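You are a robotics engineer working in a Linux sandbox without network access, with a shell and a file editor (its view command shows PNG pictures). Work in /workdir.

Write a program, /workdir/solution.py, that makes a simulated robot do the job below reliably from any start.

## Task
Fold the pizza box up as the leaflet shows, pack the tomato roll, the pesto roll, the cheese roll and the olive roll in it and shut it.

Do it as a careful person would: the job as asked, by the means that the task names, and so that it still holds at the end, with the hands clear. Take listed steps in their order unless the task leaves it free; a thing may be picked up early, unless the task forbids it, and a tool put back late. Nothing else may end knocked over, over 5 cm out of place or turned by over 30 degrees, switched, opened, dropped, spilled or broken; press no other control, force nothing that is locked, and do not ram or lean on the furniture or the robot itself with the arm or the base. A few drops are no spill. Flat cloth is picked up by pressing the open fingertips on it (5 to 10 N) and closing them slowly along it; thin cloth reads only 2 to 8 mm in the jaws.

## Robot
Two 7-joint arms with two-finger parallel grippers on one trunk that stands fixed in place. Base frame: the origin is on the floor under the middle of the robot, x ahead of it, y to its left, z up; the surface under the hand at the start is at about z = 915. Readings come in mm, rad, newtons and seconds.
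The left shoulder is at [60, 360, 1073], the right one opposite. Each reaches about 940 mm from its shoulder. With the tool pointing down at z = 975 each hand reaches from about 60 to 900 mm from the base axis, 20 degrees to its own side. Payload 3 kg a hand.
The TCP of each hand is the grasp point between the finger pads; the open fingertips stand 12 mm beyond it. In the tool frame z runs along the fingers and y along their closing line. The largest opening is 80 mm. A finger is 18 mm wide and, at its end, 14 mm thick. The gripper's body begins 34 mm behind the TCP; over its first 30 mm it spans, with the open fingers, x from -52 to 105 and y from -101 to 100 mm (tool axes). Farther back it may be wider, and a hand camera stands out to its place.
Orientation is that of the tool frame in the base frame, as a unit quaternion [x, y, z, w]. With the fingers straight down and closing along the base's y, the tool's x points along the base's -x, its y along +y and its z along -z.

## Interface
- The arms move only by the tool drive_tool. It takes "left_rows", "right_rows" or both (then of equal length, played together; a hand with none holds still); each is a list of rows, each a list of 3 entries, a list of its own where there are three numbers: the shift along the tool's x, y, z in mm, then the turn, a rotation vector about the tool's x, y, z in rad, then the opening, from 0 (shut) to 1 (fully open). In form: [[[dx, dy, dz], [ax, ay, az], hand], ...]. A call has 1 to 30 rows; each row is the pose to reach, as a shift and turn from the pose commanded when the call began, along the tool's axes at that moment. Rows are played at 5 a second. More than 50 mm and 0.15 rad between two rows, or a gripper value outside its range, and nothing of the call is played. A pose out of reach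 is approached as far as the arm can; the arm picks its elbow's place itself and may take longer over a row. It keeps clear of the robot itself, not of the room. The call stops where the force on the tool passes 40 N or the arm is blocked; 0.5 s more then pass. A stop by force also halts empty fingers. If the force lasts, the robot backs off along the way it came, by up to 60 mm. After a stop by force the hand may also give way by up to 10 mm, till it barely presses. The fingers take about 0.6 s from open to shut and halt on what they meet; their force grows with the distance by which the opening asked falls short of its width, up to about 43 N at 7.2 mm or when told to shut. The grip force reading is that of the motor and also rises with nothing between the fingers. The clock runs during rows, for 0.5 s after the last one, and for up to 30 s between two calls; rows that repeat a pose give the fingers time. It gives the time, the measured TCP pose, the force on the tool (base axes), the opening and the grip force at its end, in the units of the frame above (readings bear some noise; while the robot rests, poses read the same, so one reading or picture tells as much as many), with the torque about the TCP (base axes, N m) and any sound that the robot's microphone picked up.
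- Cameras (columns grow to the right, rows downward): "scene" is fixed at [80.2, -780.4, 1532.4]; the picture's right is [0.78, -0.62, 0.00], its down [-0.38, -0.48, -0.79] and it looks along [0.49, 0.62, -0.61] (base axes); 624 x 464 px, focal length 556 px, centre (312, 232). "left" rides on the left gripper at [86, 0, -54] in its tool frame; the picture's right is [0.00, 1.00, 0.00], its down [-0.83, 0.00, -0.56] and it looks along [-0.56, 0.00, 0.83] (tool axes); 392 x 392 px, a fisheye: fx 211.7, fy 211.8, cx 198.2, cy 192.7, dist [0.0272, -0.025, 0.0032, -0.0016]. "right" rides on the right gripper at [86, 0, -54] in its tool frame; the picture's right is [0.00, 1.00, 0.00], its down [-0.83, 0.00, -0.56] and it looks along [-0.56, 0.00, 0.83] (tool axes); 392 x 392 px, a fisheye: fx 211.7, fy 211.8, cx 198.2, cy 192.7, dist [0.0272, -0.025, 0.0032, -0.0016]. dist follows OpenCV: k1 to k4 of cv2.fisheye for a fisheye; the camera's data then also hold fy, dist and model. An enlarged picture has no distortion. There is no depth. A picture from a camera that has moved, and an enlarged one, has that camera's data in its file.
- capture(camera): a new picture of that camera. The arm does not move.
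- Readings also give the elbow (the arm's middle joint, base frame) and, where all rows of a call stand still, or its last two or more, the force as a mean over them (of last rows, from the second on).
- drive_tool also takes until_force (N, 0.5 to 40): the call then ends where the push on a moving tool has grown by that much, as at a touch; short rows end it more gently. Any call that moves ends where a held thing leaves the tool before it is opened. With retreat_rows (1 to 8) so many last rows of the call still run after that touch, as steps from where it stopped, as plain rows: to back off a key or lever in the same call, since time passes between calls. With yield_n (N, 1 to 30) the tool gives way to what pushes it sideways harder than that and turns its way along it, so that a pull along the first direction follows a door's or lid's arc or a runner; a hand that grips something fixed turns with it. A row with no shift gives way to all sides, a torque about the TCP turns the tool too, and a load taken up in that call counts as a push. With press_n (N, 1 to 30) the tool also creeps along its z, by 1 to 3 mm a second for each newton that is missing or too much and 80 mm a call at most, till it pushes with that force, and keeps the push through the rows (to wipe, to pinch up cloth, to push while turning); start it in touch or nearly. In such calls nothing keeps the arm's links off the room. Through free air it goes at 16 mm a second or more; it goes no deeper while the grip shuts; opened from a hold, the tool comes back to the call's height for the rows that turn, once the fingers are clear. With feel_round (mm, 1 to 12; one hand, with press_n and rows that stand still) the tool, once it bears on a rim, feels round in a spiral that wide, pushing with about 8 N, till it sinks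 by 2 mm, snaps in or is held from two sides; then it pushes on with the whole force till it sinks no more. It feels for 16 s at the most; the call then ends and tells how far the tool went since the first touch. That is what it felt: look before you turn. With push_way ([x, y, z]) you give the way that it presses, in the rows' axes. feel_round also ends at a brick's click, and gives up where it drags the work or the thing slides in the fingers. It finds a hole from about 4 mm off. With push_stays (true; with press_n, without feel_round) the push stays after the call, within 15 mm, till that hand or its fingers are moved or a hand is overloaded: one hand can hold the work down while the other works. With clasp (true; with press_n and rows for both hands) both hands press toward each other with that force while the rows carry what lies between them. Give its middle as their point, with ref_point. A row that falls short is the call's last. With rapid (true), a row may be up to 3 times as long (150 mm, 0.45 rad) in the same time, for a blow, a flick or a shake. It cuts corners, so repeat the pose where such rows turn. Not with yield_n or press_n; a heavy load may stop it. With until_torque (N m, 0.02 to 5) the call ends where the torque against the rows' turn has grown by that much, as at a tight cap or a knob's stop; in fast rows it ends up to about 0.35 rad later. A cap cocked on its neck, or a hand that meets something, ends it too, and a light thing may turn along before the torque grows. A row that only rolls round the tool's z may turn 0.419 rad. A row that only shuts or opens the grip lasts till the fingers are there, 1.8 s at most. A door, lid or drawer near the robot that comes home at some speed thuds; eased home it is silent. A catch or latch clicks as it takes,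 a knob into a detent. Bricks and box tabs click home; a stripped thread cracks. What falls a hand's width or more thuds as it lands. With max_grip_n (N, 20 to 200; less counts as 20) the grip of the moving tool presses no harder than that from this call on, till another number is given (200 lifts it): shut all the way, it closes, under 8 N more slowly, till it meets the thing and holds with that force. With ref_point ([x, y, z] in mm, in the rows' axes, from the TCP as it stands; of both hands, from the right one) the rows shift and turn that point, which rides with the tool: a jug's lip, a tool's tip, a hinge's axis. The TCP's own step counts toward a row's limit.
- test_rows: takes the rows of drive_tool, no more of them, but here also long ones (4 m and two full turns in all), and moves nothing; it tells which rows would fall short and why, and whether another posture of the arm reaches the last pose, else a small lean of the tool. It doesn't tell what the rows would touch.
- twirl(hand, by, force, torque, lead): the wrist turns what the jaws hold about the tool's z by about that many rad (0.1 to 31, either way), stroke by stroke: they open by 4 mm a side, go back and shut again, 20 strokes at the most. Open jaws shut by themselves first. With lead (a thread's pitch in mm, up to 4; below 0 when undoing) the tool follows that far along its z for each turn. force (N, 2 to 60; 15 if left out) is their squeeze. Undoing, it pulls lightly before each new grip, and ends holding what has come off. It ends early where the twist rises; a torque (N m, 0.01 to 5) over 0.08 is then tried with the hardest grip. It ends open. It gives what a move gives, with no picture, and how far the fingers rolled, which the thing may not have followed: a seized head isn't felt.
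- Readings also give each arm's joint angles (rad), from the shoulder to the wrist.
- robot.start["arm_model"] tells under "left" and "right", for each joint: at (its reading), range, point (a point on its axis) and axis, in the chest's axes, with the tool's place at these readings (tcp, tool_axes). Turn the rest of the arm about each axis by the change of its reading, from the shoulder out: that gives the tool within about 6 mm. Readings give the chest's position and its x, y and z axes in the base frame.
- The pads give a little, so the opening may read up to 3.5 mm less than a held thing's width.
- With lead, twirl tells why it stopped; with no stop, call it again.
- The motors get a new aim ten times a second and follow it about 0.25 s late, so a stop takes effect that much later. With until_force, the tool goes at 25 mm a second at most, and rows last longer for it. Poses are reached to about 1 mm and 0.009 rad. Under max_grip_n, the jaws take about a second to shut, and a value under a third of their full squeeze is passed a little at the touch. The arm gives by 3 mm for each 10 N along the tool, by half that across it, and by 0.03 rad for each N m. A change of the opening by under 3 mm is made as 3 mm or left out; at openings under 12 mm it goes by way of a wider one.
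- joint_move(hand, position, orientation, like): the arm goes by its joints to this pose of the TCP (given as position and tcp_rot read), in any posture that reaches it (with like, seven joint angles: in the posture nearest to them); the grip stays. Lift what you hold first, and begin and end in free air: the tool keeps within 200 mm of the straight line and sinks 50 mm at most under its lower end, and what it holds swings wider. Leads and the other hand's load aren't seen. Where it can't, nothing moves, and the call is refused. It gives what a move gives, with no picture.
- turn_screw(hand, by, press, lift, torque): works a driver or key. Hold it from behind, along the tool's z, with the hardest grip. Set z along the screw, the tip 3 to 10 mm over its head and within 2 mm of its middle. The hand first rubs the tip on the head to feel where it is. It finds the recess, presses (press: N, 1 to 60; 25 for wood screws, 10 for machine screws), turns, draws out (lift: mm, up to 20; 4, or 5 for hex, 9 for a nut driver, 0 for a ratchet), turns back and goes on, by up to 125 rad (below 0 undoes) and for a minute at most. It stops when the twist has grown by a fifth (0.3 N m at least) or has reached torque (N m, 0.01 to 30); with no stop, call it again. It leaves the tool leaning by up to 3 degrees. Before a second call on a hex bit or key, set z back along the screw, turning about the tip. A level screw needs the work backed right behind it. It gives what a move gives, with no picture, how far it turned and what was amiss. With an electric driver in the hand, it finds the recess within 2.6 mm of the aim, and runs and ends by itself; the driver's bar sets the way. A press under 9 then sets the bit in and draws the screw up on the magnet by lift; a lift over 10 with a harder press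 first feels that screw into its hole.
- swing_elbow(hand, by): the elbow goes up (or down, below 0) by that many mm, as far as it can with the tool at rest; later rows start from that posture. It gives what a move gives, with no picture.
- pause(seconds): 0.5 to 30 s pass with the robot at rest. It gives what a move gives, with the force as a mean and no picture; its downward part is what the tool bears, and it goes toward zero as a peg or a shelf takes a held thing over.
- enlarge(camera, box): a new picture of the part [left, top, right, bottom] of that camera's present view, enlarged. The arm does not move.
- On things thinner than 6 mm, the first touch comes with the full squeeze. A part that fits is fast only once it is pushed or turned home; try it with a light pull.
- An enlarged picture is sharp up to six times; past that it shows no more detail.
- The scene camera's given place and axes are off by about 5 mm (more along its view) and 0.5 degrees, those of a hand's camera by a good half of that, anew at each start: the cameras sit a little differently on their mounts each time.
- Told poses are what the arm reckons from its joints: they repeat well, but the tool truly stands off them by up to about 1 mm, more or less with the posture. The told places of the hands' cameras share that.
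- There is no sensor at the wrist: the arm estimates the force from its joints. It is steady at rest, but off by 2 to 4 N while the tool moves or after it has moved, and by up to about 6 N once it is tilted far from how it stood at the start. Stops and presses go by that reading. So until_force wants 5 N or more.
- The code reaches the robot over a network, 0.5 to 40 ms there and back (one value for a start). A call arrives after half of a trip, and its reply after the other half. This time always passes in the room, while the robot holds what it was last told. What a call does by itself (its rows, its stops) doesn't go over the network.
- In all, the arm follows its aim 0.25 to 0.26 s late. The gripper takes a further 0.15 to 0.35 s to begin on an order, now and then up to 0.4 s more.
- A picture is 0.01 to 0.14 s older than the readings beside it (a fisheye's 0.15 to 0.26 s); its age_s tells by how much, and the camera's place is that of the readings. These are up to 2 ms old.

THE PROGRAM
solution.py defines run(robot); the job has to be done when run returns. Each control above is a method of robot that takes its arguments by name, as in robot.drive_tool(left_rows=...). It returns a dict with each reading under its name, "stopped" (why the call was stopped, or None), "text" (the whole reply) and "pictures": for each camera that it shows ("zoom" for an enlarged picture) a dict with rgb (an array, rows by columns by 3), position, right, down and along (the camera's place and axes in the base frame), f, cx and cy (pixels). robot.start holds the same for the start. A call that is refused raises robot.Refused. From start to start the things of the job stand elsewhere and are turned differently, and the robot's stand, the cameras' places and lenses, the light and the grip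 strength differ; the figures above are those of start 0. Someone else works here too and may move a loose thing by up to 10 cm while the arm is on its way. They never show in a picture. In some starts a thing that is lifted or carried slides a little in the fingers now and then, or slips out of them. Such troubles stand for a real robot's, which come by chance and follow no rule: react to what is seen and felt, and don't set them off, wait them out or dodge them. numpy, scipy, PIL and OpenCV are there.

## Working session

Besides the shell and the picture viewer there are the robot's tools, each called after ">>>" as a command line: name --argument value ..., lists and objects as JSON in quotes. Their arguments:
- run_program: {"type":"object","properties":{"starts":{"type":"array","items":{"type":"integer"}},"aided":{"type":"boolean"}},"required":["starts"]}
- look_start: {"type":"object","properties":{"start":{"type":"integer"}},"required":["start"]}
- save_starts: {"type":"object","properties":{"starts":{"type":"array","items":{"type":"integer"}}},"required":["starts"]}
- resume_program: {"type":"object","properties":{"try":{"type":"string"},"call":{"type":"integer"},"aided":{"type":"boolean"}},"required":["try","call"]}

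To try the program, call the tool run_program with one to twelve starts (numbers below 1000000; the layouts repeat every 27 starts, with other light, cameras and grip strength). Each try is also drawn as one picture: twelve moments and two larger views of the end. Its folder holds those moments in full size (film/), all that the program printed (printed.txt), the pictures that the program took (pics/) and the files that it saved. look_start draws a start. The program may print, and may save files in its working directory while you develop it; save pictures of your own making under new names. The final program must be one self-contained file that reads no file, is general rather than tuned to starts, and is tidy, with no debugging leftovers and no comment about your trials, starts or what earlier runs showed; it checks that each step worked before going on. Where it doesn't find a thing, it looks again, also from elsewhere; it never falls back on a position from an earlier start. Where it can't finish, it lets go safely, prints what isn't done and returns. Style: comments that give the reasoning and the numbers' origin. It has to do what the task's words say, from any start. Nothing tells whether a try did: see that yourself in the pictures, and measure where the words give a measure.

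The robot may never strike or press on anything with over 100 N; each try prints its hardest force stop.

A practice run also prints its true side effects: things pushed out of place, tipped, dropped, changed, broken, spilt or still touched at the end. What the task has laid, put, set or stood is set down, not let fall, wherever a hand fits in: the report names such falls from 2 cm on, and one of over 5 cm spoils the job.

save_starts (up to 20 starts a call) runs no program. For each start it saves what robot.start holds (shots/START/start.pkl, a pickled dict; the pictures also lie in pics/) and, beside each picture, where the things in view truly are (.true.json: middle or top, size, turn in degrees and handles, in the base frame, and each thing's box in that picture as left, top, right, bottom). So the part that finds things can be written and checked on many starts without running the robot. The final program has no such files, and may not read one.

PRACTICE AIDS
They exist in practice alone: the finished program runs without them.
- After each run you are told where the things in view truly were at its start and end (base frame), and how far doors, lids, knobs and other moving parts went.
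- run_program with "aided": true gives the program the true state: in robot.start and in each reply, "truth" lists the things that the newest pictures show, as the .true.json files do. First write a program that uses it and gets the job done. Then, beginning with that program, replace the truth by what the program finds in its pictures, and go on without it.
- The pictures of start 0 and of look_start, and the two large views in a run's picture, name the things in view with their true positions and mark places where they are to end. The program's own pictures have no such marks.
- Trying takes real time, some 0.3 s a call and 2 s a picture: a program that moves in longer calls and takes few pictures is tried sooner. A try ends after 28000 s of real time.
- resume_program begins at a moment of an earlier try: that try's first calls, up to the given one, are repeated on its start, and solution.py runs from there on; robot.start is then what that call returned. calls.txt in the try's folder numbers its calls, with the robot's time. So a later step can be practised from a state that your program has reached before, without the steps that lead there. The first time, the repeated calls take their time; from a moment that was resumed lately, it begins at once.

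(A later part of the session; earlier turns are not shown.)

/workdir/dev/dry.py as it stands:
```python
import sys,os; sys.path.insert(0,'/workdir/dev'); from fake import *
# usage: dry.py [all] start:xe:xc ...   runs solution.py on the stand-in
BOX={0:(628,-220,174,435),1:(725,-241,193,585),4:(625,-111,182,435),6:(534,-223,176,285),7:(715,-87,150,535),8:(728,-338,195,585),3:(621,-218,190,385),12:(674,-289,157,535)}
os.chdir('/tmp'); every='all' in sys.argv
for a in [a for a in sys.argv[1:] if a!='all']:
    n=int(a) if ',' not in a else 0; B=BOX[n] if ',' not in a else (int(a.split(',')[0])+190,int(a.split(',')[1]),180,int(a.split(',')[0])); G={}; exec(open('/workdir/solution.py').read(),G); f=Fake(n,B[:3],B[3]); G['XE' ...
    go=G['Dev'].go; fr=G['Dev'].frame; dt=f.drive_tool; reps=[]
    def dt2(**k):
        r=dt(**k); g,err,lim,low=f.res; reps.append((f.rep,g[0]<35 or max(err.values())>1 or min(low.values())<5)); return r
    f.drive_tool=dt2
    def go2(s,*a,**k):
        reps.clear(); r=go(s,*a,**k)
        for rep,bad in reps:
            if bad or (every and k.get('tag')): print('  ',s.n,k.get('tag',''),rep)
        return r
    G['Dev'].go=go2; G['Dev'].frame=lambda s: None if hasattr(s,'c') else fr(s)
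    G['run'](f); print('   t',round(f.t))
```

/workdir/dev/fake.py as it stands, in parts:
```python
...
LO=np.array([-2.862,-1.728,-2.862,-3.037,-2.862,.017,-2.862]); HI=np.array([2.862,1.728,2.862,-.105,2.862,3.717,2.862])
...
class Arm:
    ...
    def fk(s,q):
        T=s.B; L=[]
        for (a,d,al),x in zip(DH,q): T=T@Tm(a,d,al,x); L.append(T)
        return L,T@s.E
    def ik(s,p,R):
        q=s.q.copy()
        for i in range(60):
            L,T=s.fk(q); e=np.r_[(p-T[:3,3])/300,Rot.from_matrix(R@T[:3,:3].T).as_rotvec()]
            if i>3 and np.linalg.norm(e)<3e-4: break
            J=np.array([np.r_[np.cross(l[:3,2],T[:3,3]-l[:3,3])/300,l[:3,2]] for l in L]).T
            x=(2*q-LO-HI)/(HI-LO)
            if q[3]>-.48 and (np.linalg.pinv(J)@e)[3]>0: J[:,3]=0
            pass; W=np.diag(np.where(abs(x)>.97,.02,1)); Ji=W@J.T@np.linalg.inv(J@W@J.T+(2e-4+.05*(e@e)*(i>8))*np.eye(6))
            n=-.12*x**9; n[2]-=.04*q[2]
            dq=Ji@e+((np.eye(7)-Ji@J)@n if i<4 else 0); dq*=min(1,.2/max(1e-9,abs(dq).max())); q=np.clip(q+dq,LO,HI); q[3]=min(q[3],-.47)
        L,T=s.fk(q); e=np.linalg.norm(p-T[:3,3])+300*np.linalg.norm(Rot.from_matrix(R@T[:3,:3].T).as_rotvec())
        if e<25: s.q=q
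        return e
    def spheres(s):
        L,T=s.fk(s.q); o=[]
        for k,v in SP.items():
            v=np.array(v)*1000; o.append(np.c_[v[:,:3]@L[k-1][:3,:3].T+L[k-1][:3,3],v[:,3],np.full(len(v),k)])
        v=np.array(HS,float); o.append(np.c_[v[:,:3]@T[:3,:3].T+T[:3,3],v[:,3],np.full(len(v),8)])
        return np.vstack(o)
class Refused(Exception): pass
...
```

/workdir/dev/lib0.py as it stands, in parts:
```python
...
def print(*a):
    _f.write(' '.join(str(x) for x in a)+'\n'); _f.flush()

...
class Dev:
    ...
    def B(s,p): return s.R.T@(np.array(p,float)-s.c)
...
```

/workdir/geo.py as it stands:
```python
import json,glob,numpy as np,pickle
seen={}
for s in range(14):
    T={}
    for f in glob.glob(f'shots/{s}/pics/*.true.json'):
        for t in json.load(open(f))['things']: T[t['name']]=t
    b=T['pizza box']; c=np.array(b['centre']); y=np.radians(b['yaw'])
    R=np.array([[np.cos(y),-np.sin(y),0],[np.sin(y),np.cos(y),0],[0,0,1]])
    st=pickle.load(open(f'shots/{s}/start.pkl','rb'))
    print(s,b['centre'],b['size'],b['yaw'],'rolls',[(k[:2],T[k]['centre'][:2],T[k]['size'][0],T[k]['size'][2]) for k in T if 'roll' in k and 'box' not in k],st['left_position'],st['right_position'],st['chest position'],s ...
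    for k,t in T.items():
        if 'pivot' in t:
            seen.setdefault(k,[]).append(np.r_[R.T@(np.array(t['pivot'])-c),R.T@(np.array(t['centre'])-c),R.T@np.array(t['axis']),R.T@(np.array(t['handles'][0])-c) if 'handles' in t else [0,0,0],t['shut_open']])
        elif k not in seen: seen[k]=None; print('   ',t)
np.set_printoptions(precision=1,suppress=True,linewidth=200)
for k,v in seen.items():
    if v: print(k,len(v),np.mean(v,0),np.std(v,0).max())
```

View /workdir/pics/leaf.png

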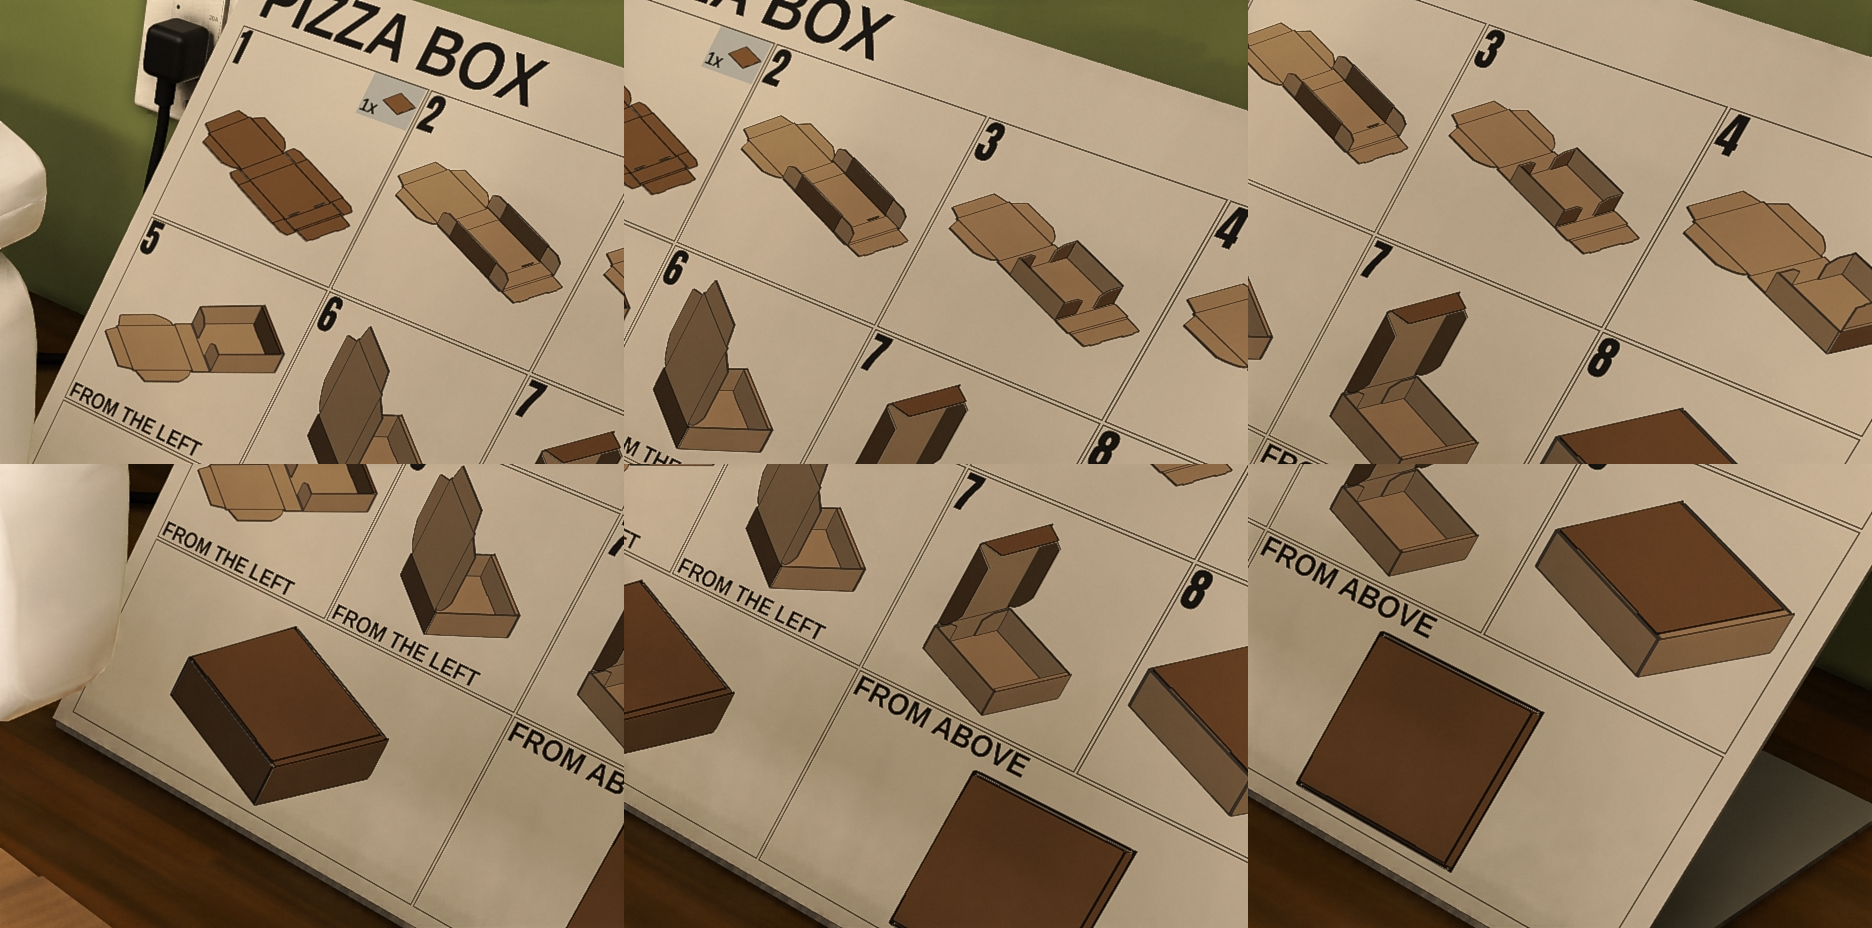

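View /workdir/pics/starts.png

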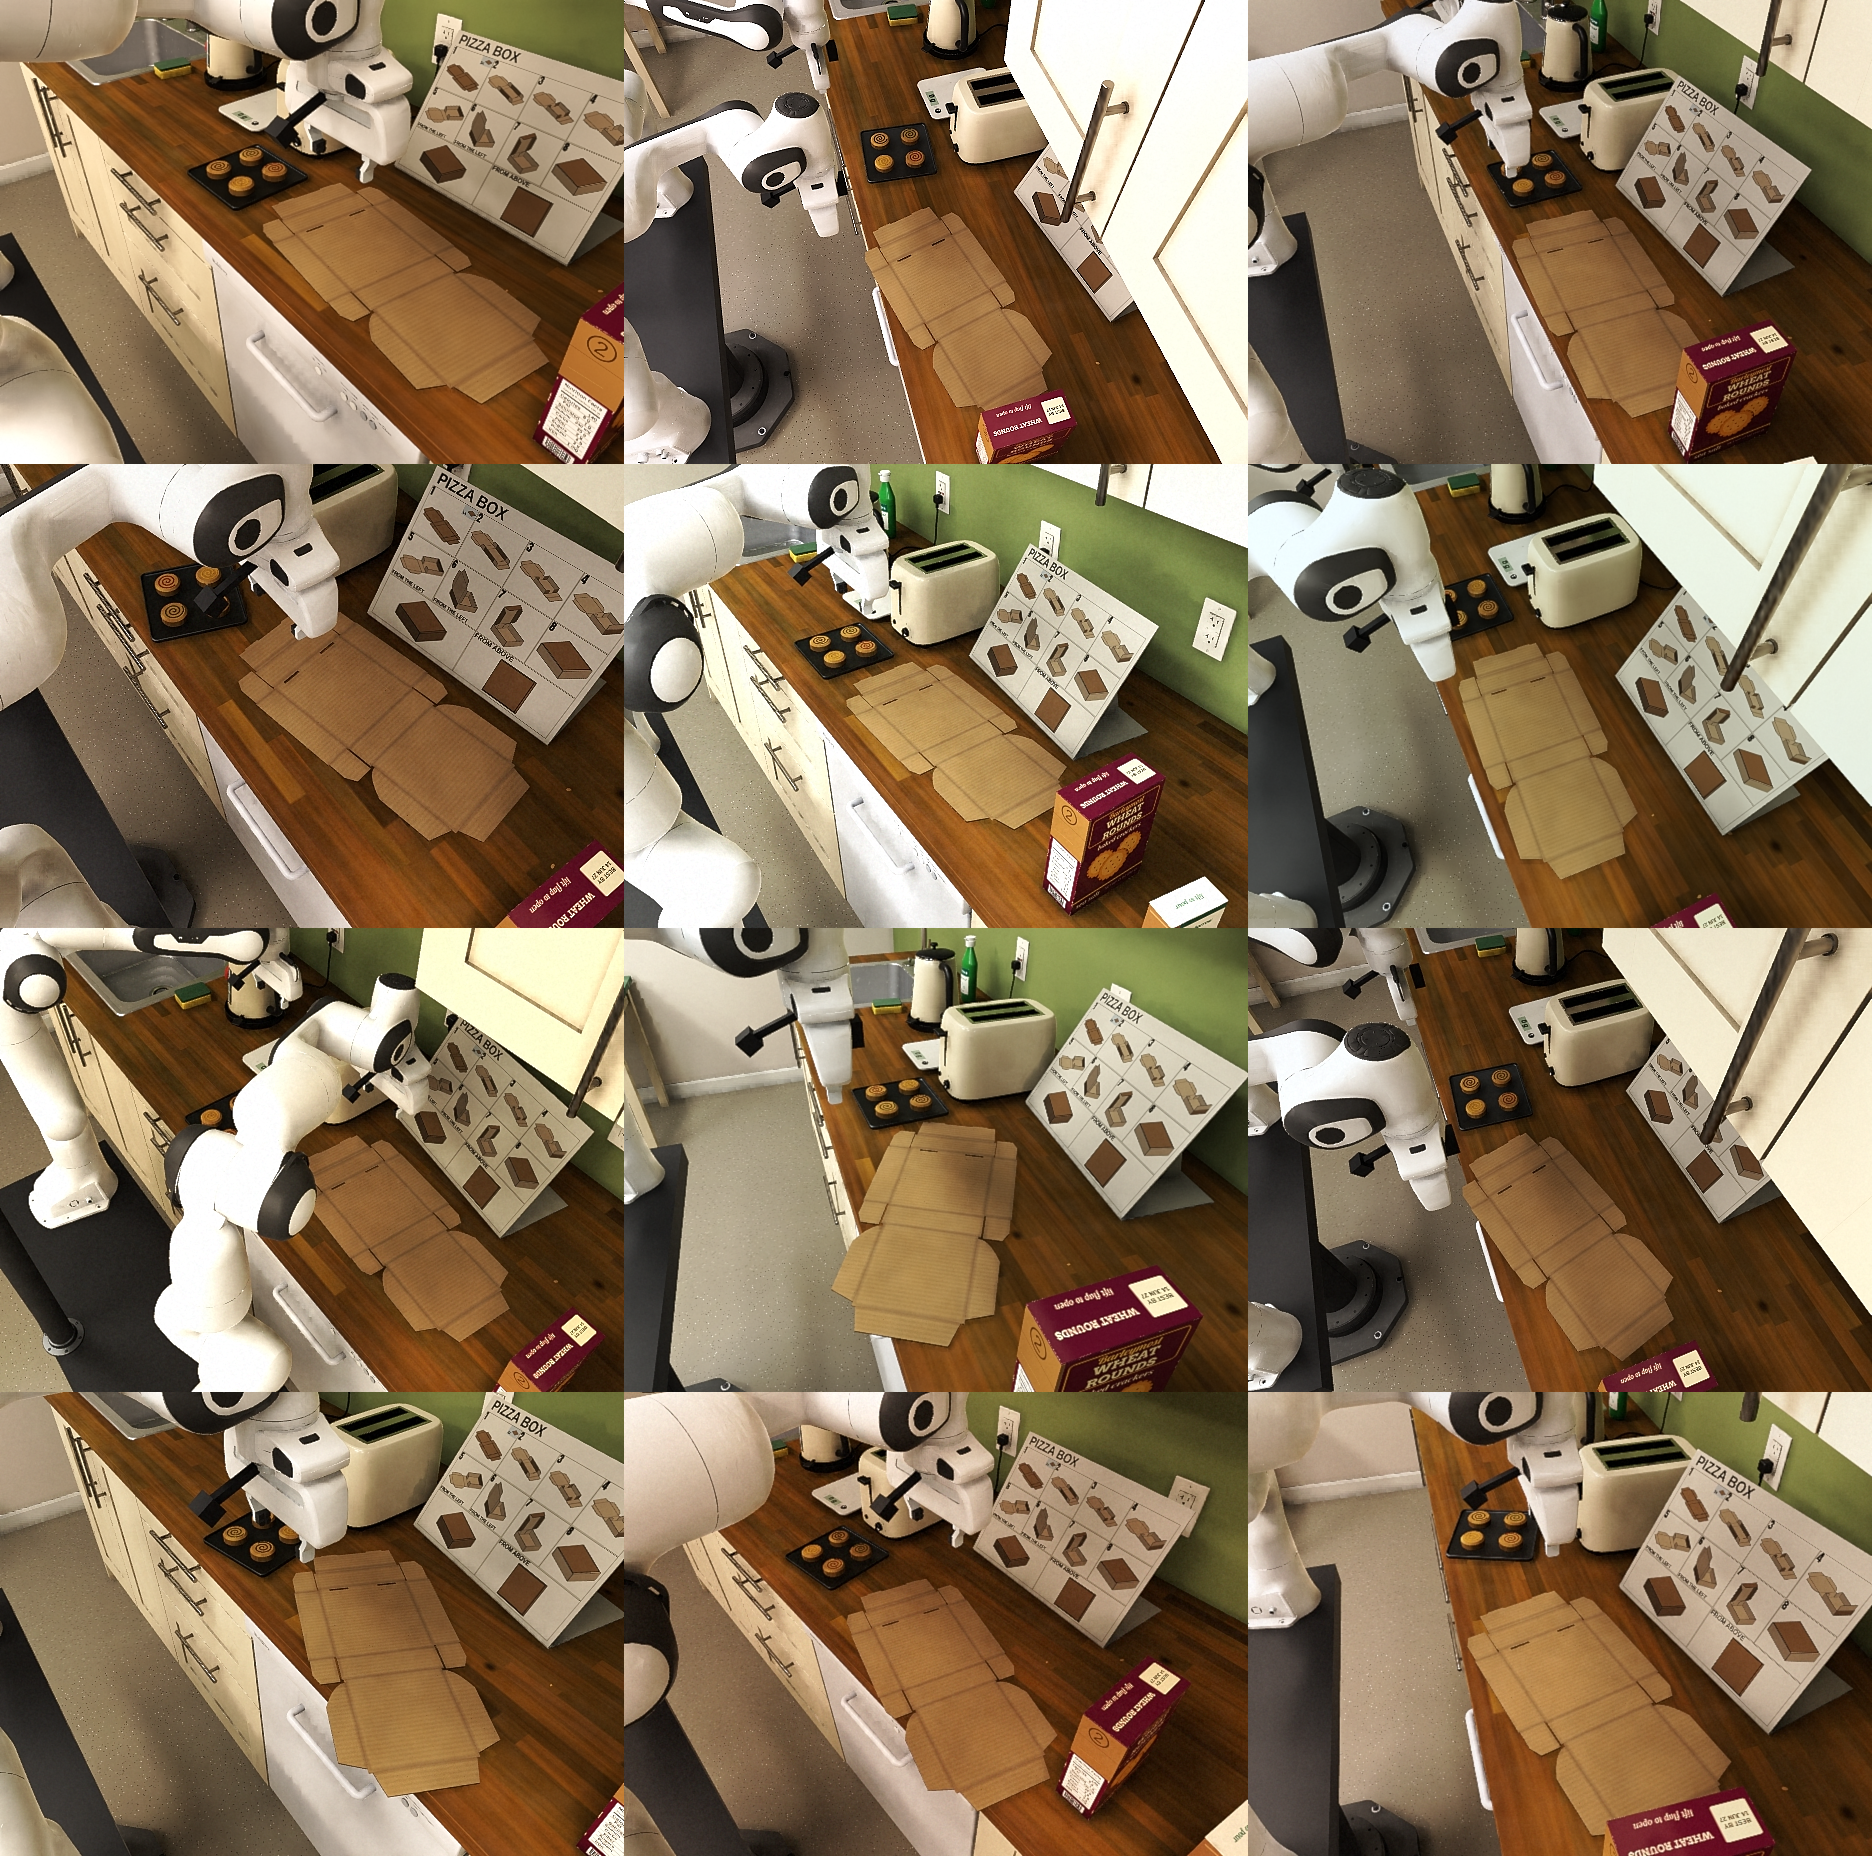

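```bash
cd /workdir && python3 geo.py | cut -c1-330
```

```text
0 [628.0, -220.0, 916.0] [173.0, 183.0, 3.0] 174.0 rolls [('to', [637.0, 67.0], 52.0, 20.0), ('pe', [634.0, 151.0], 52.0, 20.0), ('ch', [553.0, 64.0], 52.0, 20.0), ('ol', [550.0, 147.0], 52.0, 20.0)] [591.8, 275.2, 1257.2] [506.5, -290.2, 1168.7] [0.1, 0.0, 1073.1] [  80.2 -780.4 1532.4]
    {'name': 'pizza box', 'centre': [628.0, -220.0, 916.0], 'size': [173.0, 183.0, 3.0], 'yaw': 174.0, 'tilt': 0, 'foot_top_z': [915.0, 918.0], 'box': [-21, 97, 49, 181]}
    {'name': 'tomato roll', 'centre': [637.0, 67.0, 929.0], 'size': [52.0, 52.0, 20.0], 'yaw': -88.0, 'tilt': 0, 'foot_top_z': [919.0, 939.0], 'box': [83, 125, 111, 153]}
    {'name': 'pizza box inside', 'top': [627.0, -221.0, 918.0], 'size': [146.0, 146.0], 'yaw': 174.0}
    {'name': 'pesto roll', 'centre': [634.0, 151.0, 929.0], 'size': [52.0, 52.0, 20.0], 'yaw': -18.0, 'tilt': 0, 'foot_top_z': [919.0, 939.0], 'box': [120, 122, 149, 150]}
    {'name': 'cheese roll', 'centre': [553.0, 64.0, 929.0], 'size': [52.0, 52.0, 20.0], 'yaw': 52.0, 'tilt': 0, 'foot_top_z': [919.0, 939.0], 'box': [73, 84, 104, 115]}
    {'name': 'olive roll', 'centre': [550.0, 147.0, 929.0], 'size': [52.0, 52.0, 20.0], 'yaw': 122.0, 'tilt': 0, 'foot_top_z': [919.0, 939.0], 'box': [112, 77, 145, 109]}
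    {'name': 'kitchen scale tare button', 'centre': [726.0, 277.0, 934.0], 'handles': [[726.0, 277.0, 936.0]], 'moves': 'slides', 'axis': [0.0, 0.0, -1.0], 'now': -0.0, 'shut_open': [0.0, 2.0], 'box': [197, 175, 205, 182]}
1 [725.0, -241.0, 916.0] [173.0, 183.0, 3.0] -167.0 rolls [('to', [766.0, 122.0], 52.0, 20.0), ('pe', [774.0, 206.0], 52.0, 20.0), ('ch', [682.0, 130.0], 52.0, 20.0), ('ol', [690.0, 213.0], 52.0, 20.0)] [562.6, 243.9, 1168.2] [503.2, -166.0, 1179.2] [0.1, 0.1, 1072.9] [ 520.7 -893.4 2121.6]
    {'name': 'small baking tin', 'centre': [728.0, 168.0, 920.0], 'size': [190.0, 190.0, 10.0], 'yaw': -95.0, 'tilt': 0, 'foot_top_z': [915.0, 925.0], 'box': [102, 162, 215, 251]}
2 [720.0, -190.0, 916.0] [173.0, 183.0, 3.0] 178.0 rolls [('to', [769.0, 129.0], 52.0, 20.0), ('pe', [767.0, 213.0], 52.0, 20.0), ('ch', [685.0, 127.0], 52.0, 20.0), ('ol', [683.0, 211.0], 52.0, 20.0)] [597.2, 321.8, 1245.7] [559.3, -141.8, 1219.4] [-0.1, -0.1, 1073.0] [  295.1 -1063.9  1848.2]
3 [621.0, -218.0, 916.0] [173.0, 183.0, 3.0] -170.0 rolls [('to', [484.0, 189.0], 52.0, 20.0), ('pe', [455.0, 110.0], 52.0, 20.0), ('ch', [563.0, 160.0], 52.0, 20.0), ('ol', [534.0, 81.0], 52.0, 20.0)] [474.0, 217.3, 1198.3] [487.7, -232.1, 1229.4] [0.0, -0.0, 1073.0] [ 202.2 -697.6 1823.2]
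    {'name': 'toaster lever', 'centre': [786.0, 90.0, 1041.0], 'handles': [[667.0, 90.0, 1078.0]], 'moves': 'slides', 'axis': [0.0, 0.0, -1.0], 'now': -0.0, 'shut_open': [0.0, 76.0], 'box': [118, 269, 130, 281]}
4 [625.0, -111.0, 916.0] [173.0, 183.0, 3.0] -178.0 rolls [('to', [627.0, 179.0], 52.0, 20.0), ('pe', [628.0, 263.0], 52.0, 20.0), ('ch', [543.0, 180.0], 52.0, 20.0), ('ol', [544.0, 264.0], 52.0, 20.0)] [619.1, 286.9, 1233.6] [474.9, -98.1, 1237.9] [-0.2, 0.1, 1072.9] [   45.2 -1024.9  1761.7]
    {'name': 'toaster', 'centre': [867.0, 190.0, 1010.0], 'size': [170.0, 270.0, 190.0], 'yaw': -90.0, 'tilt': 0, 'foot_top_z': [915.0, 1105.0], 'box': [86, 172, 194, 319]}
    {'name': 'kitchen scale', 'centre': [810.0, 385.0, 924.0], 'size': [170.0, 220.0, 18.0], 'yaw': -88.0, 'tilt': 0, 'foot_top_z': [915.0, 933.0], 'box': [203, 157, 289, 243]}
5 [701.0, -186.0, 916.0] [173.0, 183.0, 3.0] 176.0 rolls [('to', [639.0, 230.0], 52.0, 20.0), ('pe', [640.0, 146.0], 52.0, 20.0), ('ch', [723.0, 230.0], 52.0, 20.0), ('ol', [724.0, 146.0], 52.0, 20.0)] [522.7, 310.1, 1187.9] [545.6, -197.4, 1248.9] [-0.0, 0.2, 1073.1] [ 522.2 -708.6 1831.7]
6 [534.0, -223.0, 916.0] [173.0, 183.0, 3.0] 176.0 rolls [('to', [368.0, 130.0], 52.0, 20.0), ('pe', [452.0, 131.0], 52.0, 20.0), ('ch', [368.0, 214.0], 52.0, 20.0), ('ol', [452.0, 215.0], 52.0, 20.0)] [583.0, 244.7, 1191.5] [590.0, -147.7, 1149.7] [-0.0, 0.1, 1073.1] [-104.  -812.5 2057. ]
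    {'name': 'toaster cancel button', 'centre': [580.0, 120.0, 953.0], 'handles': [[579.0, 120.0, 953.0]], 'moves': 'slides', 'axis': [1.0, 0.0, 0.0], 'now': -0.0, 'shut_open': [0.0, 2.0], 'box': [108, 125, 117, 131]}
7 [715.0, -87.0, 916.0] [173.0, 183.0, 3.0] 150.0 rolls [('to', [666.0, 263.0], 52.0, 20.0), ('pe', [670.0, 179.0], 52.0, 20.0), ('ch', [750.0, 267.0], 52.0, 20.0), ('ol', [754.0, 183.0], 52.0, 20.0)] [516.8, 233.6, 1258.2] [517.4, -142.4, 1192.4] [0.0, 0.0, 1072.8] [ 453.9 -783.8 1518.4]
8 [728.0, -338.0, 916.0] [173.0, 183.0, 3.0] -165.0 rolls [('to', [745.0, -30.0], 52.0, 20.0), ('pe', [752.0, 54.0], 52.0, 20.0), ('ch', [661.0, -23.0], 52.0, 20.0), ('ol', [668.0, 61.0], 52.0, 20.0)] [575.4, 104.5, 1176.0] [539.7, -348.1, 1192.7] [-0.1, 0.1, 1072.9] [ 593.2 -809.3 1848.7]
9 [701.0, -257.0, 916.0] [173.0, 183.0, 3.0] 153.0 rolls [('to', [700.0, 117.0], 52.0, 20.0), ('pe', [618.0, 99.0], 52.0, 20.0), ('ch', [718.0, 35.0], 52.0, 20.0), ('ol', [635.0, 17.0], 52.0, 20.0)] [613.5, 218.2, 1149.0] [480.3, -311.3, 1223.1] [0.0, 0.2, 1073.0] [ 193.6 -779.4 1593.4]
10 [630.0, -208.0, 916.0] [173.0, 183.0, 3.0] 163.0 rolls [('to', [615.0, 119.0], 52.0, 20.0), ('pe', [698.0, 128.0], 52.0, 20.0), ('ch', [605.0, 202.0], 52.0, 20.0), ('ol', [689.0, 212.0], 52.0, 20.0)] [498.7, 279.6, 1202.4] [628.6, -240.5, 1221.6] [-0.0, 0.2, 1073.1] [ 219.9 -733.9 1637.2]
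11 [604.0, -180.0, 916.0] [173.0, 183.0, 3.0] -166.0 rolls [('to', [585.0, 199.0], 52.0, 20.0), ('pe', [613.0, 279.0], 52.0, 20.0), ('ch', [506.0, 227.0], 52.0, 20.0), ('ol', [533.0, 306.0], 52.0, 20.0)] [483.2, 339.3, 1210.8] [572.6, -168.1, 1202.9] [-0.0, 0.1, 1073.0] [ 408.7 -850.2 1665.9]
12 [674.0, -289.0, 916.0] [173.0, 183.0, 3.0] 157.0 rolls [('to', [664.0, 23.0], 52.0, 20.0), ('pe', [748.0, 27.0], 52.0, 20.0), ('ch', [660.0, 107.0], 52.0, 20.0), ('ol', [744.0, 111.0], 52.0, 20.0)] [545.2, 219.5, 1247.2] [574.7, -284.8, 1213.3] [0.1, 0.1, 1073.1] [  19.  -974.9 1881.1]
13 [720.0, -223.0, 916.0] [173.0, 183.0, 3.0] 165.0 rolls [('to', [749.0, 112.0], 52.0, 20.0), ('pe', [746.0, 196.0], 52.0, 20.0), ('ch', [666.0, 108.0], 52.0, 20.0), ('ol', [662.0, 192.0], 52.0, 20.0)] [577.6, 253.4, 1152.8] [642.9, -260.8, 1220.7] [-0.1, 0.1, 1073.0] [ 426.2 -916.5 1563.1]
pizza box right back ear 13 [111.3  88.3   0.  110.3 115.3   0.    1.    0.    0.  106.4 135.9   0.   90.    0. ] 0.7208346715612854
pizza box right side 13 [ 86.6   0.1   0.  110.9   0.    0.    0.   -1.    0.    0.    0.    0.   90.    0. ] 0.7163777487531001
pizza box back wall 12 [  0.1  91.6   0.   -0.  115.7   0.    1.    0.    0.    0.    0.    0.   90.    0. ] 0.6368094852202304
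pizza box right lid wing 8 [ 81.8 226.2   0.  100.4 229.7   0.    0.   -1.    0.  113.5 240.6   0.   90.    0. ] 1.1820836351423767
pizza box lid 6 [ -0.2 139.5   0.   -0.4 226.    0.    1.    0.    0.    0.    0.    0.   90.    0. ] 0.9125517968677281
pizza box right front ear 12 [ 111.5  -88.2    0.   110.9 -117.3    0.    -1.    -0.     0.   106.6 -140.3    0.    90.     0. ] 0.8391354916123055
pizza box left back ear 5 [-111.    87.6    0.  -110.5  114.4    0.     1.     0.     0.  -100.8  135.2    0.    90.     0. ] 0.7271792343610065
pizza box front wall 12 [   0.1  -91.8    0.     0.2 -115.9    0.    -1.     0.     0.     0.     0.     0.    90.     0. ] 0.7456650844404462
pizza box left side 7 [ -86.4   -0.1    0.  -110.7   -0.1    0.     0.     1.     0.     0.     0.     0.    90.     0. ] 0.6627329589689265
pizza box wall top 9 [   0.3 -139.6    0.     0.1 -143.1    0.    -1.    -0.     0.     0.     0.     0.    90.     0. ] 0.8554852233291008
pizza box inner wall 6 [  -0.3 -146.4    0.    -0.1 -170.2    0.    -1.     0.     0.    -0.2 -185.5    0.    90.     0. ] 1.1715132582863976
toaster browning dial 5 [-139.2 -286.1   37.  -133.4 -286.4   37.    -1.     0.     0.  -132.4 -286.4   37.     0.   250. ] 90.17687359653216
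pizza box left front ear 4 [-111.3  -88.2    0.  -110.8 -117.5    0.    -1.     0.     0.  -100.9 -140.4    0.    90.     0. ] 0.8933551904589621
pizza box lid flap 1 [ -2.6 312.6   0.   -2.5 332.3   0.    1.    0.    0.   -2.8 344.8   0.   90.    0. ] 0.0
pizza box left lid wing 1 [ -83.   225.7    0.  -102.   228.6    0.    -0.     1.     0.  -115.2  239.5    0.    90.     0. ] 0.0
kettle switch 1 [ 145.  -716.3   37.   166.6 -683.9   37.    -0.8    0.5    0.   168.8 -679.4   41.     0.    14. ] 0.0
```

```bash
cd /workdir && cat > /tmp/cmp.py <<'E'
import sys; sys.path.insert(0,'/workdir/dev'); from fake import *
np.set_printoptions(precision=2,suppress=True,linewidth=200)
for l in open(sys.argv[1]):
    r=eval(l); 
    if r[0]%3: continue
    A=Arm('left',r[3]); B=Arm('right',r[7])
    a,b=A.spheres(),B.spheres(); D=np.linalg.norm(a[:,None,:3]-b[None,:,:3],axis=2)-a[:,None,3]-b[None,:,3]; i,j=np.unravel_index(D.argmin(),D.shape)
    print(r[0],np.round(r[1]),A.q,np.round(r[4]),'|',np.round(r[5]),B.q,np.round(r[8]),round(D.min()),a[i,4],b[j,4])
E
python3 /tmp/cmp.py runs/026_start0/joints.txt
```

```text
0 [ 592.  275. 1257.] [-0.09 -0.06 -0.07 -1.66 -0.    1.6  -0.94] [ 123.  349. 1393.] | [ 506. -290. 1169.] [ 0.06 -0.34  0.08 -2.18  0.03  1.84  0.92] [  31. -355. 1398.] 374 8.0 8.0
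3 [ 592.  275. 1257.] [-0.09 -0.06 -0.07 -1.66 -0.    1.6  -0.94] [ 123.  349. 1393.] | [ 766. -280.  927.] [-0.09  0.66  0.25 -1.5  -0.18  2.14 -2.03] [ 318. -362. 1274.] 384 8.0 5.0
9 [ 334. -138.  917.] [-1.07  0.4  -0.26 -2.41  2.23  1.7  -2.03] [ 136.  177. 1333.] | [ 632. -308.  933.] [-0.33  0.28  0.37 -2.12  0.3   2.37 -2.55] [ 222. -384. 1355.] 88 5.0 2.0
12 [ 475. -138. 1091.] [-0.63  0.07 -0.21 -2.18  0.66  2.93 -0.5 ] [ 134.  285. 1382.] | [ 634. -308.  935.] [-0.33  0.28  0.37 -2.12  0.3   2.37 -2.55] [ 222. -384. 1355.] 98 8.0 5.0
15 [ 391. -139.  924.] [-1.    0.33 -0.16 -2.34  2.27  2.05 -2.04] [ 145.  202. 1346.] | [ 651. -227.  991.] [-0.12  0.27  0.36 -1.95 -0.12  2.2  -2.06] [ 221. -350. 1357.] 118 5.0 2.0
18 [ 384. -140.  924.] [-1.01  0.33 -0.17 -2.35  2.27  2.05 -2.04] [ 143.  202. 1347.] | [ 638. -194.  956.] [-0.08  0.3   0.38 -2.01 -0.15  2.3  -1.98] [ 230. -343. 1352.] 116 5.0 2.0
24 [ 390. -140.  924.] [-1.    0.33 -0.16 -2.34  2.27  2.05 -2.04] [ 145.  202. 1346.] | [625. -81. 934.] [ 0.07  0.48  0.43 -1.81 -0.18  2.15 -1.79] [ 269. -312. 1319.] 127 5.0 2.0
27 [ 390. -139.  924.] [-1.    0.33 -0.16 -2.34  2.27  2.05 -2.04] [ 145.  202. 1346.] | [ 586.  -82. 1007.] [-0.06  0.26  0.59 -1.94 -0.17  2.11 -2.37] [ 211. -324. 1360.] 120 5.0 2.0
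33 [ 398. -139.  940.] [-0.84  0.24 -0.14 -2.23  2.04  2.68 -1.88] [ 154.  237. 1361.] | [ 531. -448. 1071.] [-0.4  -0.2   0.21 -2.29  0.05  2.09 -0.23] [  81. -350. 1399.] 162 7.0 2.0
36 [ 436. -139.  949.] [-0.78  0.29 -0.04 -2.18  1.29  3.07 -1.18] [ 179.  239. 1352.] | [ 532. -448. 1071.] [-0.4  -0.2   0.21 -2.29  0.05  2.09 -0.23] [  81. -350. 1399.] 217 7.0 8.0
39 [540. -36. 933.] [-0.24  0.36 -0.44 -2.06 -0.11  2.55  0.23] [ 228.  284. 1342.] | [ 531. -448. 1071.] [-0.4  -0.2   0.21 -2.29  0.05  2.09 -0.23] [  81. -350. 1399.] 283 7.0 5.0
42 [541. -37. 933.] [-0.24  0.37 -0.43 -2.05 -0.1   2.54  0.23] [ 230.  283. 1341.] | [ 401. -227.  950.] [-0.24 -0.43  0.66 -2.78  0.39  2.39  0.87] [   2. -293. 1387.] 95 8.0 8.0
48 [543. -37. 932.] [-0.24  0.37 -0.43 -2.05 -0.1   2.55  0.23] [ 230.  283. 1341.] | [ 424. -334.  933.] [-0.37 -0.38  0.51 -2.86  0.34  2.58  0.61] [  28. -304. 1393.] 175 7.0 8.0
51 [543. -36. 932.] [-0.24  0.37 -0.43 -2.05 -0.1   2.54  0.24] [ 230.  283. 1341.] | [ 464. -333. 1007.] [-0.32 -0.39  0.38 -2.64  0.23  2.3   0.06] [  23. -315. 1394.] 183 7.0 8.0
54 [ 479.  -20. 1009.] [-0.38  0.13 -0.36 -2.09  0.06  2.21 -0.78] [ 157.  289. 1377.] | [ 449. -257.  946.] [ 0.1  -0.27  0.1  -2.76  0.68  2.56 -1.16] [  55. -352. 1399.] 103 8.0 5.0
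57 [ 490. -116.  936.] [-0.32  0.5  -0.58 -1.83  0.34  2.23 -0.13] [ 247.  251. 1317.] | [ 449. -258.  946.] [ 0.1  -0.27  0.1  -2.76  0.68  2.57 -1.16] [  55. -352. 1399.] 57 7.0 7.0
60 [ 479.  170. 1179.] [-0.23 -0.32 -0.17 -2.13 -0.06  1.81  0.41] [  35.  351. 1398.] | [ 449. -257.  946.] [ 0.11 -0.27  0.1  -2.76  0.68  2.56 -1.16] [  55. -352. 1399.] 293 7.0 5.0
63 [ 479.  170. 1179.] [-0.23 -0.32 -0.17 -2.13 -0.06  1.81  0.41] [  35.  351. 1399.] | [ 450. -255.  952.] [ 0.13 -0.28  0.09 -2.76  0.64  2.57 -1.12] [  50. -354. 1399.] 289 7.0 5.0
```

```bash
cd /workdir && cat > /tmp/cmp2.py <<'E'
import sys; sys.path.insert(0,'/workdir/dev'); from fake import *
np.set_printoptions(precision=2,suppress=True,linewidth=200)
def sw(A):
    L,T=A.fk(A.q); S=L[1][:3,3]; E=L[3][:3,3]; W=L[4][:3,3]; n=(W-S)/np.linalg.norm(W-S)
    e=E-S-(E-S)@n*n; z=np.array([0,0,1.])-n[2]*n; z/=np.linalg.norm(z); y=np.cross(z,n)
    return np.degrees(np.arctan2(e@y,e@z))
F=None
for l in open(sys.argv[1]):
    r=eval(l); 
    A=Arm('left',r[3]); B=Arm('right',r[7])
    if F is None: F=[Arm('left',r[3]),Arm('right',r[7])]
    for f,a in zip(F,(A,B)):
        T0=f.fk(f.q)[1]; T1=a.fk(a.q)[1]; d=Rot.from_matrix(T0[:3,:3].T@T1[:3,:3]).as_rotvec()
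        for t in np.linspace(0,1,8)[1:]: f.ik(T0[:3,3]*(1-t)+T1[:3,3]*t,T0[:3,:3]@Rot.from_rotvec(d*t).as_matrix())
    if r[0]%3==0: print(r[0],round(sw(A)),round(sw(F[0])),A.q,'|',round(sw(B)),round(sw(F[1])),B.q)
E
python3 /tmp/cmp2.py runs/026_start0/joints.txt
```

```text
0 0 0 [-0.09 -0.06 -0.07 -1.66 -0.    1.6  -0.94] | 2 1 [ 0.06 -0.34  0.08 -2.18  0.03  1.84  0.92]
3 0 0 [-0.09 -0.06 -0.07 -1.66 -0.    1.6  -0.94] | -9 -3 [-0.09  0.66  0.25 -1.5  -0.18  2.14 -2.03]
9 6 6 [-1.07  0.4  -0.26 -2.41  2.23  1.7  -2.03] | -6 -4 [-0.33  0.28  0.37 -2.12  0.3   2.37 -2.55]
12 1 0 [-0.63  0.07 -0.21 -2.18  0.66  2.93 -0.5 ] | -6 -4 [-0.33  0.28  0.37 -2.12  0.3   2.37 -2.55]
15 3 0 [-1.    0.33 -0.16 -2.34  2.27  2.05 -2.04] | -6 -3 [-0.12  0.27  0.36 -1.95 -0.12  2.2  -2.06]
18 3 0 [-1.01  0.33 -0.17 -2.35  2.27  2.05 -2.04] | -6 -2 [-0.08  0.3   0.38 -2.01 -0.15  2.3  -1.98]
24 3 0 [-1.    0.33 -0.16 -2.34  2.27  2.05 -2.04] | -11 -2 [ 0.07  0.48  0.43 -1.81 -0.18  2.15 -1.79]
27 3 0 [-1.    0.33 -0.16 -2.34  2.27  2.05 -2.04] | -9 -2 [-0.06  0.26  0.59 -1.94 -0.17  2.11 -2.37]
33 2 0 [-0.84  0.24 -0.14 -2.23  2.04  2.68 -1.88] | 3 -1 [-0.4  -0.2   0.21 -2.29  0.05  2.09 -0.23]
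36 1 -5 [-0.78  0.29 -0.04 -2.18  1.29  3.07 -1.18] | 3 0 [-0.4  -0.2   0.21 -2.29  0.05  2.09 -0.23]
39 9 2 [-0.24  0.36 -0.44 -2.06 -0.11  2.55  0.23] | 3 0 [-0.4  -0.2   0.21 -2.29  0.05  2.09 -0.23]
42 9 1 [-0.24  0.37 -0.43 -2.05 -0.1   2.54  0.23] | 15 7 [-0.24 -0.43  0.66 -2.78  0.39  2.39  0.87]
48 9 0 [-0.24  0.37 -0.43 -2.05 -0.1   2.55  0.23] | 11 -1 [-0.37 -0.38  0.51 -2.86  0.34  2.58  0.61]
51 9 0 [-0.24  0.37 -0.43 -2.05 -0.1   2.54  0.24] | 9 -1 [-0.32 -0.39  0.38 -2.64  0.23  2.3   0.06]
54 3 -1 [-0.38  0.13 -0.36 -2.09  0.06  2.21 -0.78] | 2 -2 [ 0.1  -0.27  0.1  -2.76  0.68  2.56 -1.16]
57 15 4 [-0.32  0.5  -0.58 -1.83  0.34  2.23 -0.13] | 2 0 [ 0.1  -0.27  0.1  -2.76  0.68  2.57 -1.16]
60 -4 4 [-0.23 -0.32 -0.17 -2.13 -0.06  1.81  0.41] | 2 0 [ 0.11 -0.27  0.1  -2.76  0.68  2.56 -1.16]
63 -4 2 [-0.23 -0.32 -0.17 -2.13 -0.06  1.81  0.41] | 1 -4 [ 0.13 -0.28  0.09 -2.76  0.64  2.57 -1.12]
```

```bash
cd /workdir && python3 - <<'E'
s=open('dev/fake.py').read()
a=s.index('    def ik(s,p,R):'); b=s.index('    def spheres(s):')
s=s[:a]+'''    def ik(s,p,R):
        q=s.q.copy()
        for i in range(60):
            L,T=s.fk(q); e=np.r_[(p-T[:3,3])/300,Rot.from_matrix(R@T[:3,:3].T).as_rotvec()]
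            if i>4 and np.linalg.norm(e)<3e-4: break
            O=np.array([l[:3,3] for l in L]); Z=np.array([l[:3,2] for l in L])
            J=np.r_[np.cross(Z,T[:3,3]-O).T/300,Z.T]
            x=(2*q-LO-HI)/(HI-LO)
            if q[3]>-.48 and (np.linalg.pinv(J)@e)[3]>0: J[:,3]=0
            W=np.diag(np.where(abs(x)>.985,.02,1)); Ji=W@J.T@np.linalg.inv(J@W@J.T+(2e-4+.05*(e@e)*(i>8))*np.eye(6))
            dq=Ji@e
            if i<5:
                y=np.cross([0,0,1.],O[4]-O[1]); y/=np.linalg.norm(y); g=np.r_[np.cross(Z[:3],O[3]-O[:3])@y/300,0,0,0,0]
                n=-.25*x**15-.6*g*((O[3]-O[1])@y/300); n[2]-=.1*q[2]
                dq=dq+(np.eye(7)-Ji@J)@n
            dq*=min(1,.2/max(1e-9,abs(dq).max())); q=np.clip(q+dq,LO,HI); q[3]=min(q[3],-.47)
        L,T=s.fk(q); e=np.linalg.norm(p-T[:3,3])+300*np.linalg.norm(Rot.from_matrix(R@T[:3,:3].T).as_rotvec())
        if e<25: s.q=q
        return e
'''+s[b:]
open('dev/fake.py','w').write(s)
E
python3 dev/dry.py all 0; python3 dev/dry.py 8 7 6
```

```text
start 0
   4 drag gap 359 L8R5 r: lim 0.68 j7 low 45
   7 pre gap 88 L5R2 l: lim 0.27 j4 low 128 r: lim 0.21 j7 low 33
   9 hold gap 88 L5R2 r: lim 0.22 j7 low 24
   11 grip gap 109 L5R2 l: lim 0.51 j5 low 72
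   12 lift gap 96 L8R5 l: lim 0.52 j5 low 73
   14 down gap 104 L8R5 l: lim 0.54 j5 low 73
   18 far 60 gap 138 L5R2 r: lim 0.77 j7 low 50
   20 far 146 gap 113 L8R5 r: lim 0.78 j7 low 68
   20 far 146 gap 113 L8R5 r: lim 0.81 j7 low 68
   26 ear -1 -1 gap 82 L8R8 r: lim 0.79 j4 low 46
   26 ear -1 -1 gap 97 L8R5 r: lim 0.79 j4 low 60
   31 ear -1 1 gap 112 L8R5 r: lim 0.66 j4 low 46
   31 ear -1 1 gap 112 L8R5 r: lim 0.73 j4 low 60
   36 slide gap 185 L7R8 l: lim 0.59 j6 low 49
   40 ear 1 1 gap 29 L7R5 r: lim 0.14 j4 low 57
   40 ear 1 1 gap 29 L7R5 r: lim 0.45 j4 low 64
   42  gap 33 L7R5 r: lim 0.37 j4 low 63
   48 rgrip gap 115 L8R5 r: lim 0.16 j4 low 55
   53 ear 1 -1 gap 65 L7R8 l: lim 0.88 j4 low 57
   53 ear 1 -1 gap 65 L7R8 l: lim 1.27 j4 low 64
   61 pitch gap 162 L8R6 r: lim 0.12 j4 low 61
   71 p1 gap 137 L8R8 l: lim 1.00 j4 low 80
   73 wall gap 134 L8R8 r: lim 0.07 j4 low 57
   74 p1b gap 111 L8R8 l: lim 1.24 j4 low 136
   76 p2 40 gap 84 L8R8 l: lim 1.17 j4 low 130
   78 p2 90 gap 48 L8R8 l: lim 1.10 j4 low 101
   80 p3 120 gap 38 L8R8 l: lim 1.09 j4 low 83
   82 p3 150 gap 38 L8R8 l: lim 1.11 j4 low 68
   84 p3 180 gap 43 L8R8 l: lim 1.14 j4 low 59
   86 pinch gap 50 L8R8 l: lim 1.17 j4 low 59
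   t 155
start 8
   40 ear 1 1 gap 16 L7R5 r: lim 0.60 j4 low 58
   40 ear 1 1 gap 16 L7R5 r: lim 0.90 j4 low 64
   42  gap 20 L7R5 r: lim 0.85 j4 low 63
   53 ear 1 -1 gap 70 L6R5 l: ERR 35 lim 0.00 j4 low 58
   53 ear 1 -1 gap 70 L6R5 l: ERR 35 lim 0.00 j4 low 62
   55  gap 70 L6R5 l: ERR 29 lim 0.00 j4 low 62
   71 p1 gap 143 L8R8 l: ERR 24 lim 0.00 j4 low 80
   74 p1b gap 123 L8R5 l: ERR 45 lim 0.00 j4 low 130
   76 p2 40 gap 123 L8R5 l: ERR 64 lim 0.00 j4 low 130
   78 p2 90 gap 123 L8R5 l: ERR 79 lim 0.00 j4 low 130
   80 p3 120 gap 123 L8R5 l: ERR 81 lim 0.00 j4 low 130
   82 p3 150 gap 123 L8R5 l: ERR 80 lim 0.00 j4 low 130
   84 p3 180 gap 123 L8R5 l: ERR 73 lim 0.00 j4 low 130
   86 pinch gap 123 L8R5 l: ERR 67 lim 0.00 j4 low 130
   88  gap 123 L8R5 l: ERR 67 lim 0.00 j4 low 130
   89  gap 123 L8R5 l: ERR 84 lim 0.00 j4 low 130
   t 156
start 7
   39  gap 7 L7R8 r: lim 0.47 j4 low 65
   41 ear 1 1 gap 21 L6R5 r: lim 0.49 j4 low 58
   41 ear 1 1 gap 21 L6R5 r: lim 0.84 j4 low 64
   43  gap 26 L6R5 r: lim 0.72 j4 low 63
   44  gap 34 L7R8 l: lim 0.76 j4 low 69
   t 155
start 6
   40 ear 1 1 gap 29 L7R5 r: lim 0.14 j4 low 56
   40 ear 1 1 gap 29 L7R5 r: lim 0.45 j4 low 64
   42  gap 34 L7R5 r: lim 0.37 j4 low 63
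   43  gap 92 L7R8 l: lim 0.33 j6 low 3
   44  gap 99 L7R8 l: lim 0.33 j6 low 3
   t 157
```

>>> run_program --starts '[0]' --aided true

```text
start 0: the program ran to its end; ended at 167 s after 91 calls; force stops 0; side effects: pizza box right side is still touched; picture: runs/027_start0/film.png
truly, at the start (base frame, mm): pizza box middle [628.0, -220.0, 916.0], turned 174.0 degrees; tomato roll middle [637.0, 67.0, 929.0], turned -88.0 degrees; pizza box inside top [627.0, -221.0, 918.0], turned 174.0 degrees; pesto roll middle [634.0, 151.0, 929.0], turned -18.0 degrees; cheese roll middle [553.0, 64.0, 929.0], turned 52.0 degrees; olive roll middle [550.0, 147.0, 929.0], turned 122.0 degrees; pizza box right back ear middle [505.0, -322.0, 916.0], turned to 0.0 degrees (shut 90.0, open 0.0); pizza box right side middle [518.0, -207.0, 916.0], turned to 0.0 degrees (shut 90.0, open 0.0); pizza box back wall middle [615.0, -335.0, 916.0], turned to -0.0 degrees (shut 90.0, open 0.0); pizza box right lid wing middle [502.0, -437.0, 916.0], turned to 0.0 degrees (shut 90.0, open 0.0); pizza box lid middle [603.0, -444.0, 916.0], turned to 0.0 degrees (shut 90.0, open 0.0); pizza box right front ear middle [531.0, -91.0, 916.0], turned to -0.0 degrees (shut 90.0, open 0.0); pizza box left back ear middle [725.0, -346.0, 916.0], turned to 0.0 degrees (shut 90.0, open 0.0); pizza box front wall middle [640.0, -104.0, 916.0], turned to -0.0 degrees (shut 90.0, open 0.0); pizza box left side middle [738.0, -232.0, 916.0], turned to 0.0 degrees (shut 90.0, open 0.0); kitchen scale tare button middle [726.0, 277.0, 934.0], slid to -0.0 (shut 0.0, open 2.0)
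truly, at the end (base frame, mm): pizza box middle [542.0, -227.0, 916.0], turned 180.0 degrees; tomato roll middle [637.0, 67.0, 929.0], turned -88.0 degrees; pizza box inside top [542.0, -229.0, 918.0], turned 180.0 degrees; pesto roll middle [634.0, 151.0, 929.0], turned -18.0 degrees; cheese roll middle [553.0, 64.0, 929.0], turned 52.0 degrees; olive roll middle [550.0, 147.0, 929.0], turned 122.0 degrees; pizza box right back ear middle [481.0, -323.0, 941.0], turned to 72.5 degrees (shut 90.0, open 0.0); pizza box right side middle [455.0, -227.0, 941.0], turned to 88.4 degrees (shut 90.0, open 0.0); pizza box right front ear middle [484.0, -131.0, 941.0], turned to 75.0 degrees (shut 90.0, open 0.0); pizza box back wall middle [542.0, -343.0, 916.0], turned to 0.1 degrees (shut 90.0, open 0.0); pizza box left front ear middle [611.0, -128.0, 948.0], turned to 67.7 degrees (shut 90.0, open 0.0); pizza box wall top middle [543.0, -86.0, 930.0], turned to 0.4 degrees (shut 90.0, open 0.0); pizza box front wall middle [543.0, -112.0, 923.0], turned to 14.9 degrees (shut 90.0, open 0.0); pizza box inner wall middle [543.0, -60.0, 937.0], turned to 0.0 degrees (shut 90.0, open 0.0); dishwasher heat dry button middle [448.0, -317.0, 803.0], slid to -0.0 (shut 0.0, open 2.0); pizza box left back ear middle [612.0, -325.0, 947.0], turned to 68.3 degrees (shut 90.0, open 0.0)
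truly, parts that move: pizza box right back ear turns from 90 (shut) to 0 (open) degrees: 0 at the start, 0 to 130.4 on the way, 72.5 at the end; pizza box right side turns from 90 (shut) to 0 (open) degrees: 0 at the start, -0.2 to 99.5 on the way, 88.4 at the end; pizza box back wall turns from 90 (shut) to 0 (open) degrees: -0 at the start, -2.5 to 6.6 on the way, 0.1 at the end; pizza box right lid wing turns from 90 (shut) to 0 (open) degrees: 0 at the start, 0 to 0 on the way, 0 at the end; pizza box lid turns from 90 (shut) to 0 (open) degrees: 0 at the start, -0.1 to 2.7 on the way, 0 at the end; pizza box right front ear turns from 90 (shut) to 0 (open) degrees: -0 at the start, -0 to 131 on the way, 75 at the end; pizza box left back ear turns from 90 (shut) to 0 (open) degrees: 0 at the start, -5.8 to 123.6 on the way, 68.3 at the end; pizza box front wall turns from 90 (shut) to 0 (open) degrees: -0 at the start, -0 to 54.4 on the way, 14.9 at the end
```

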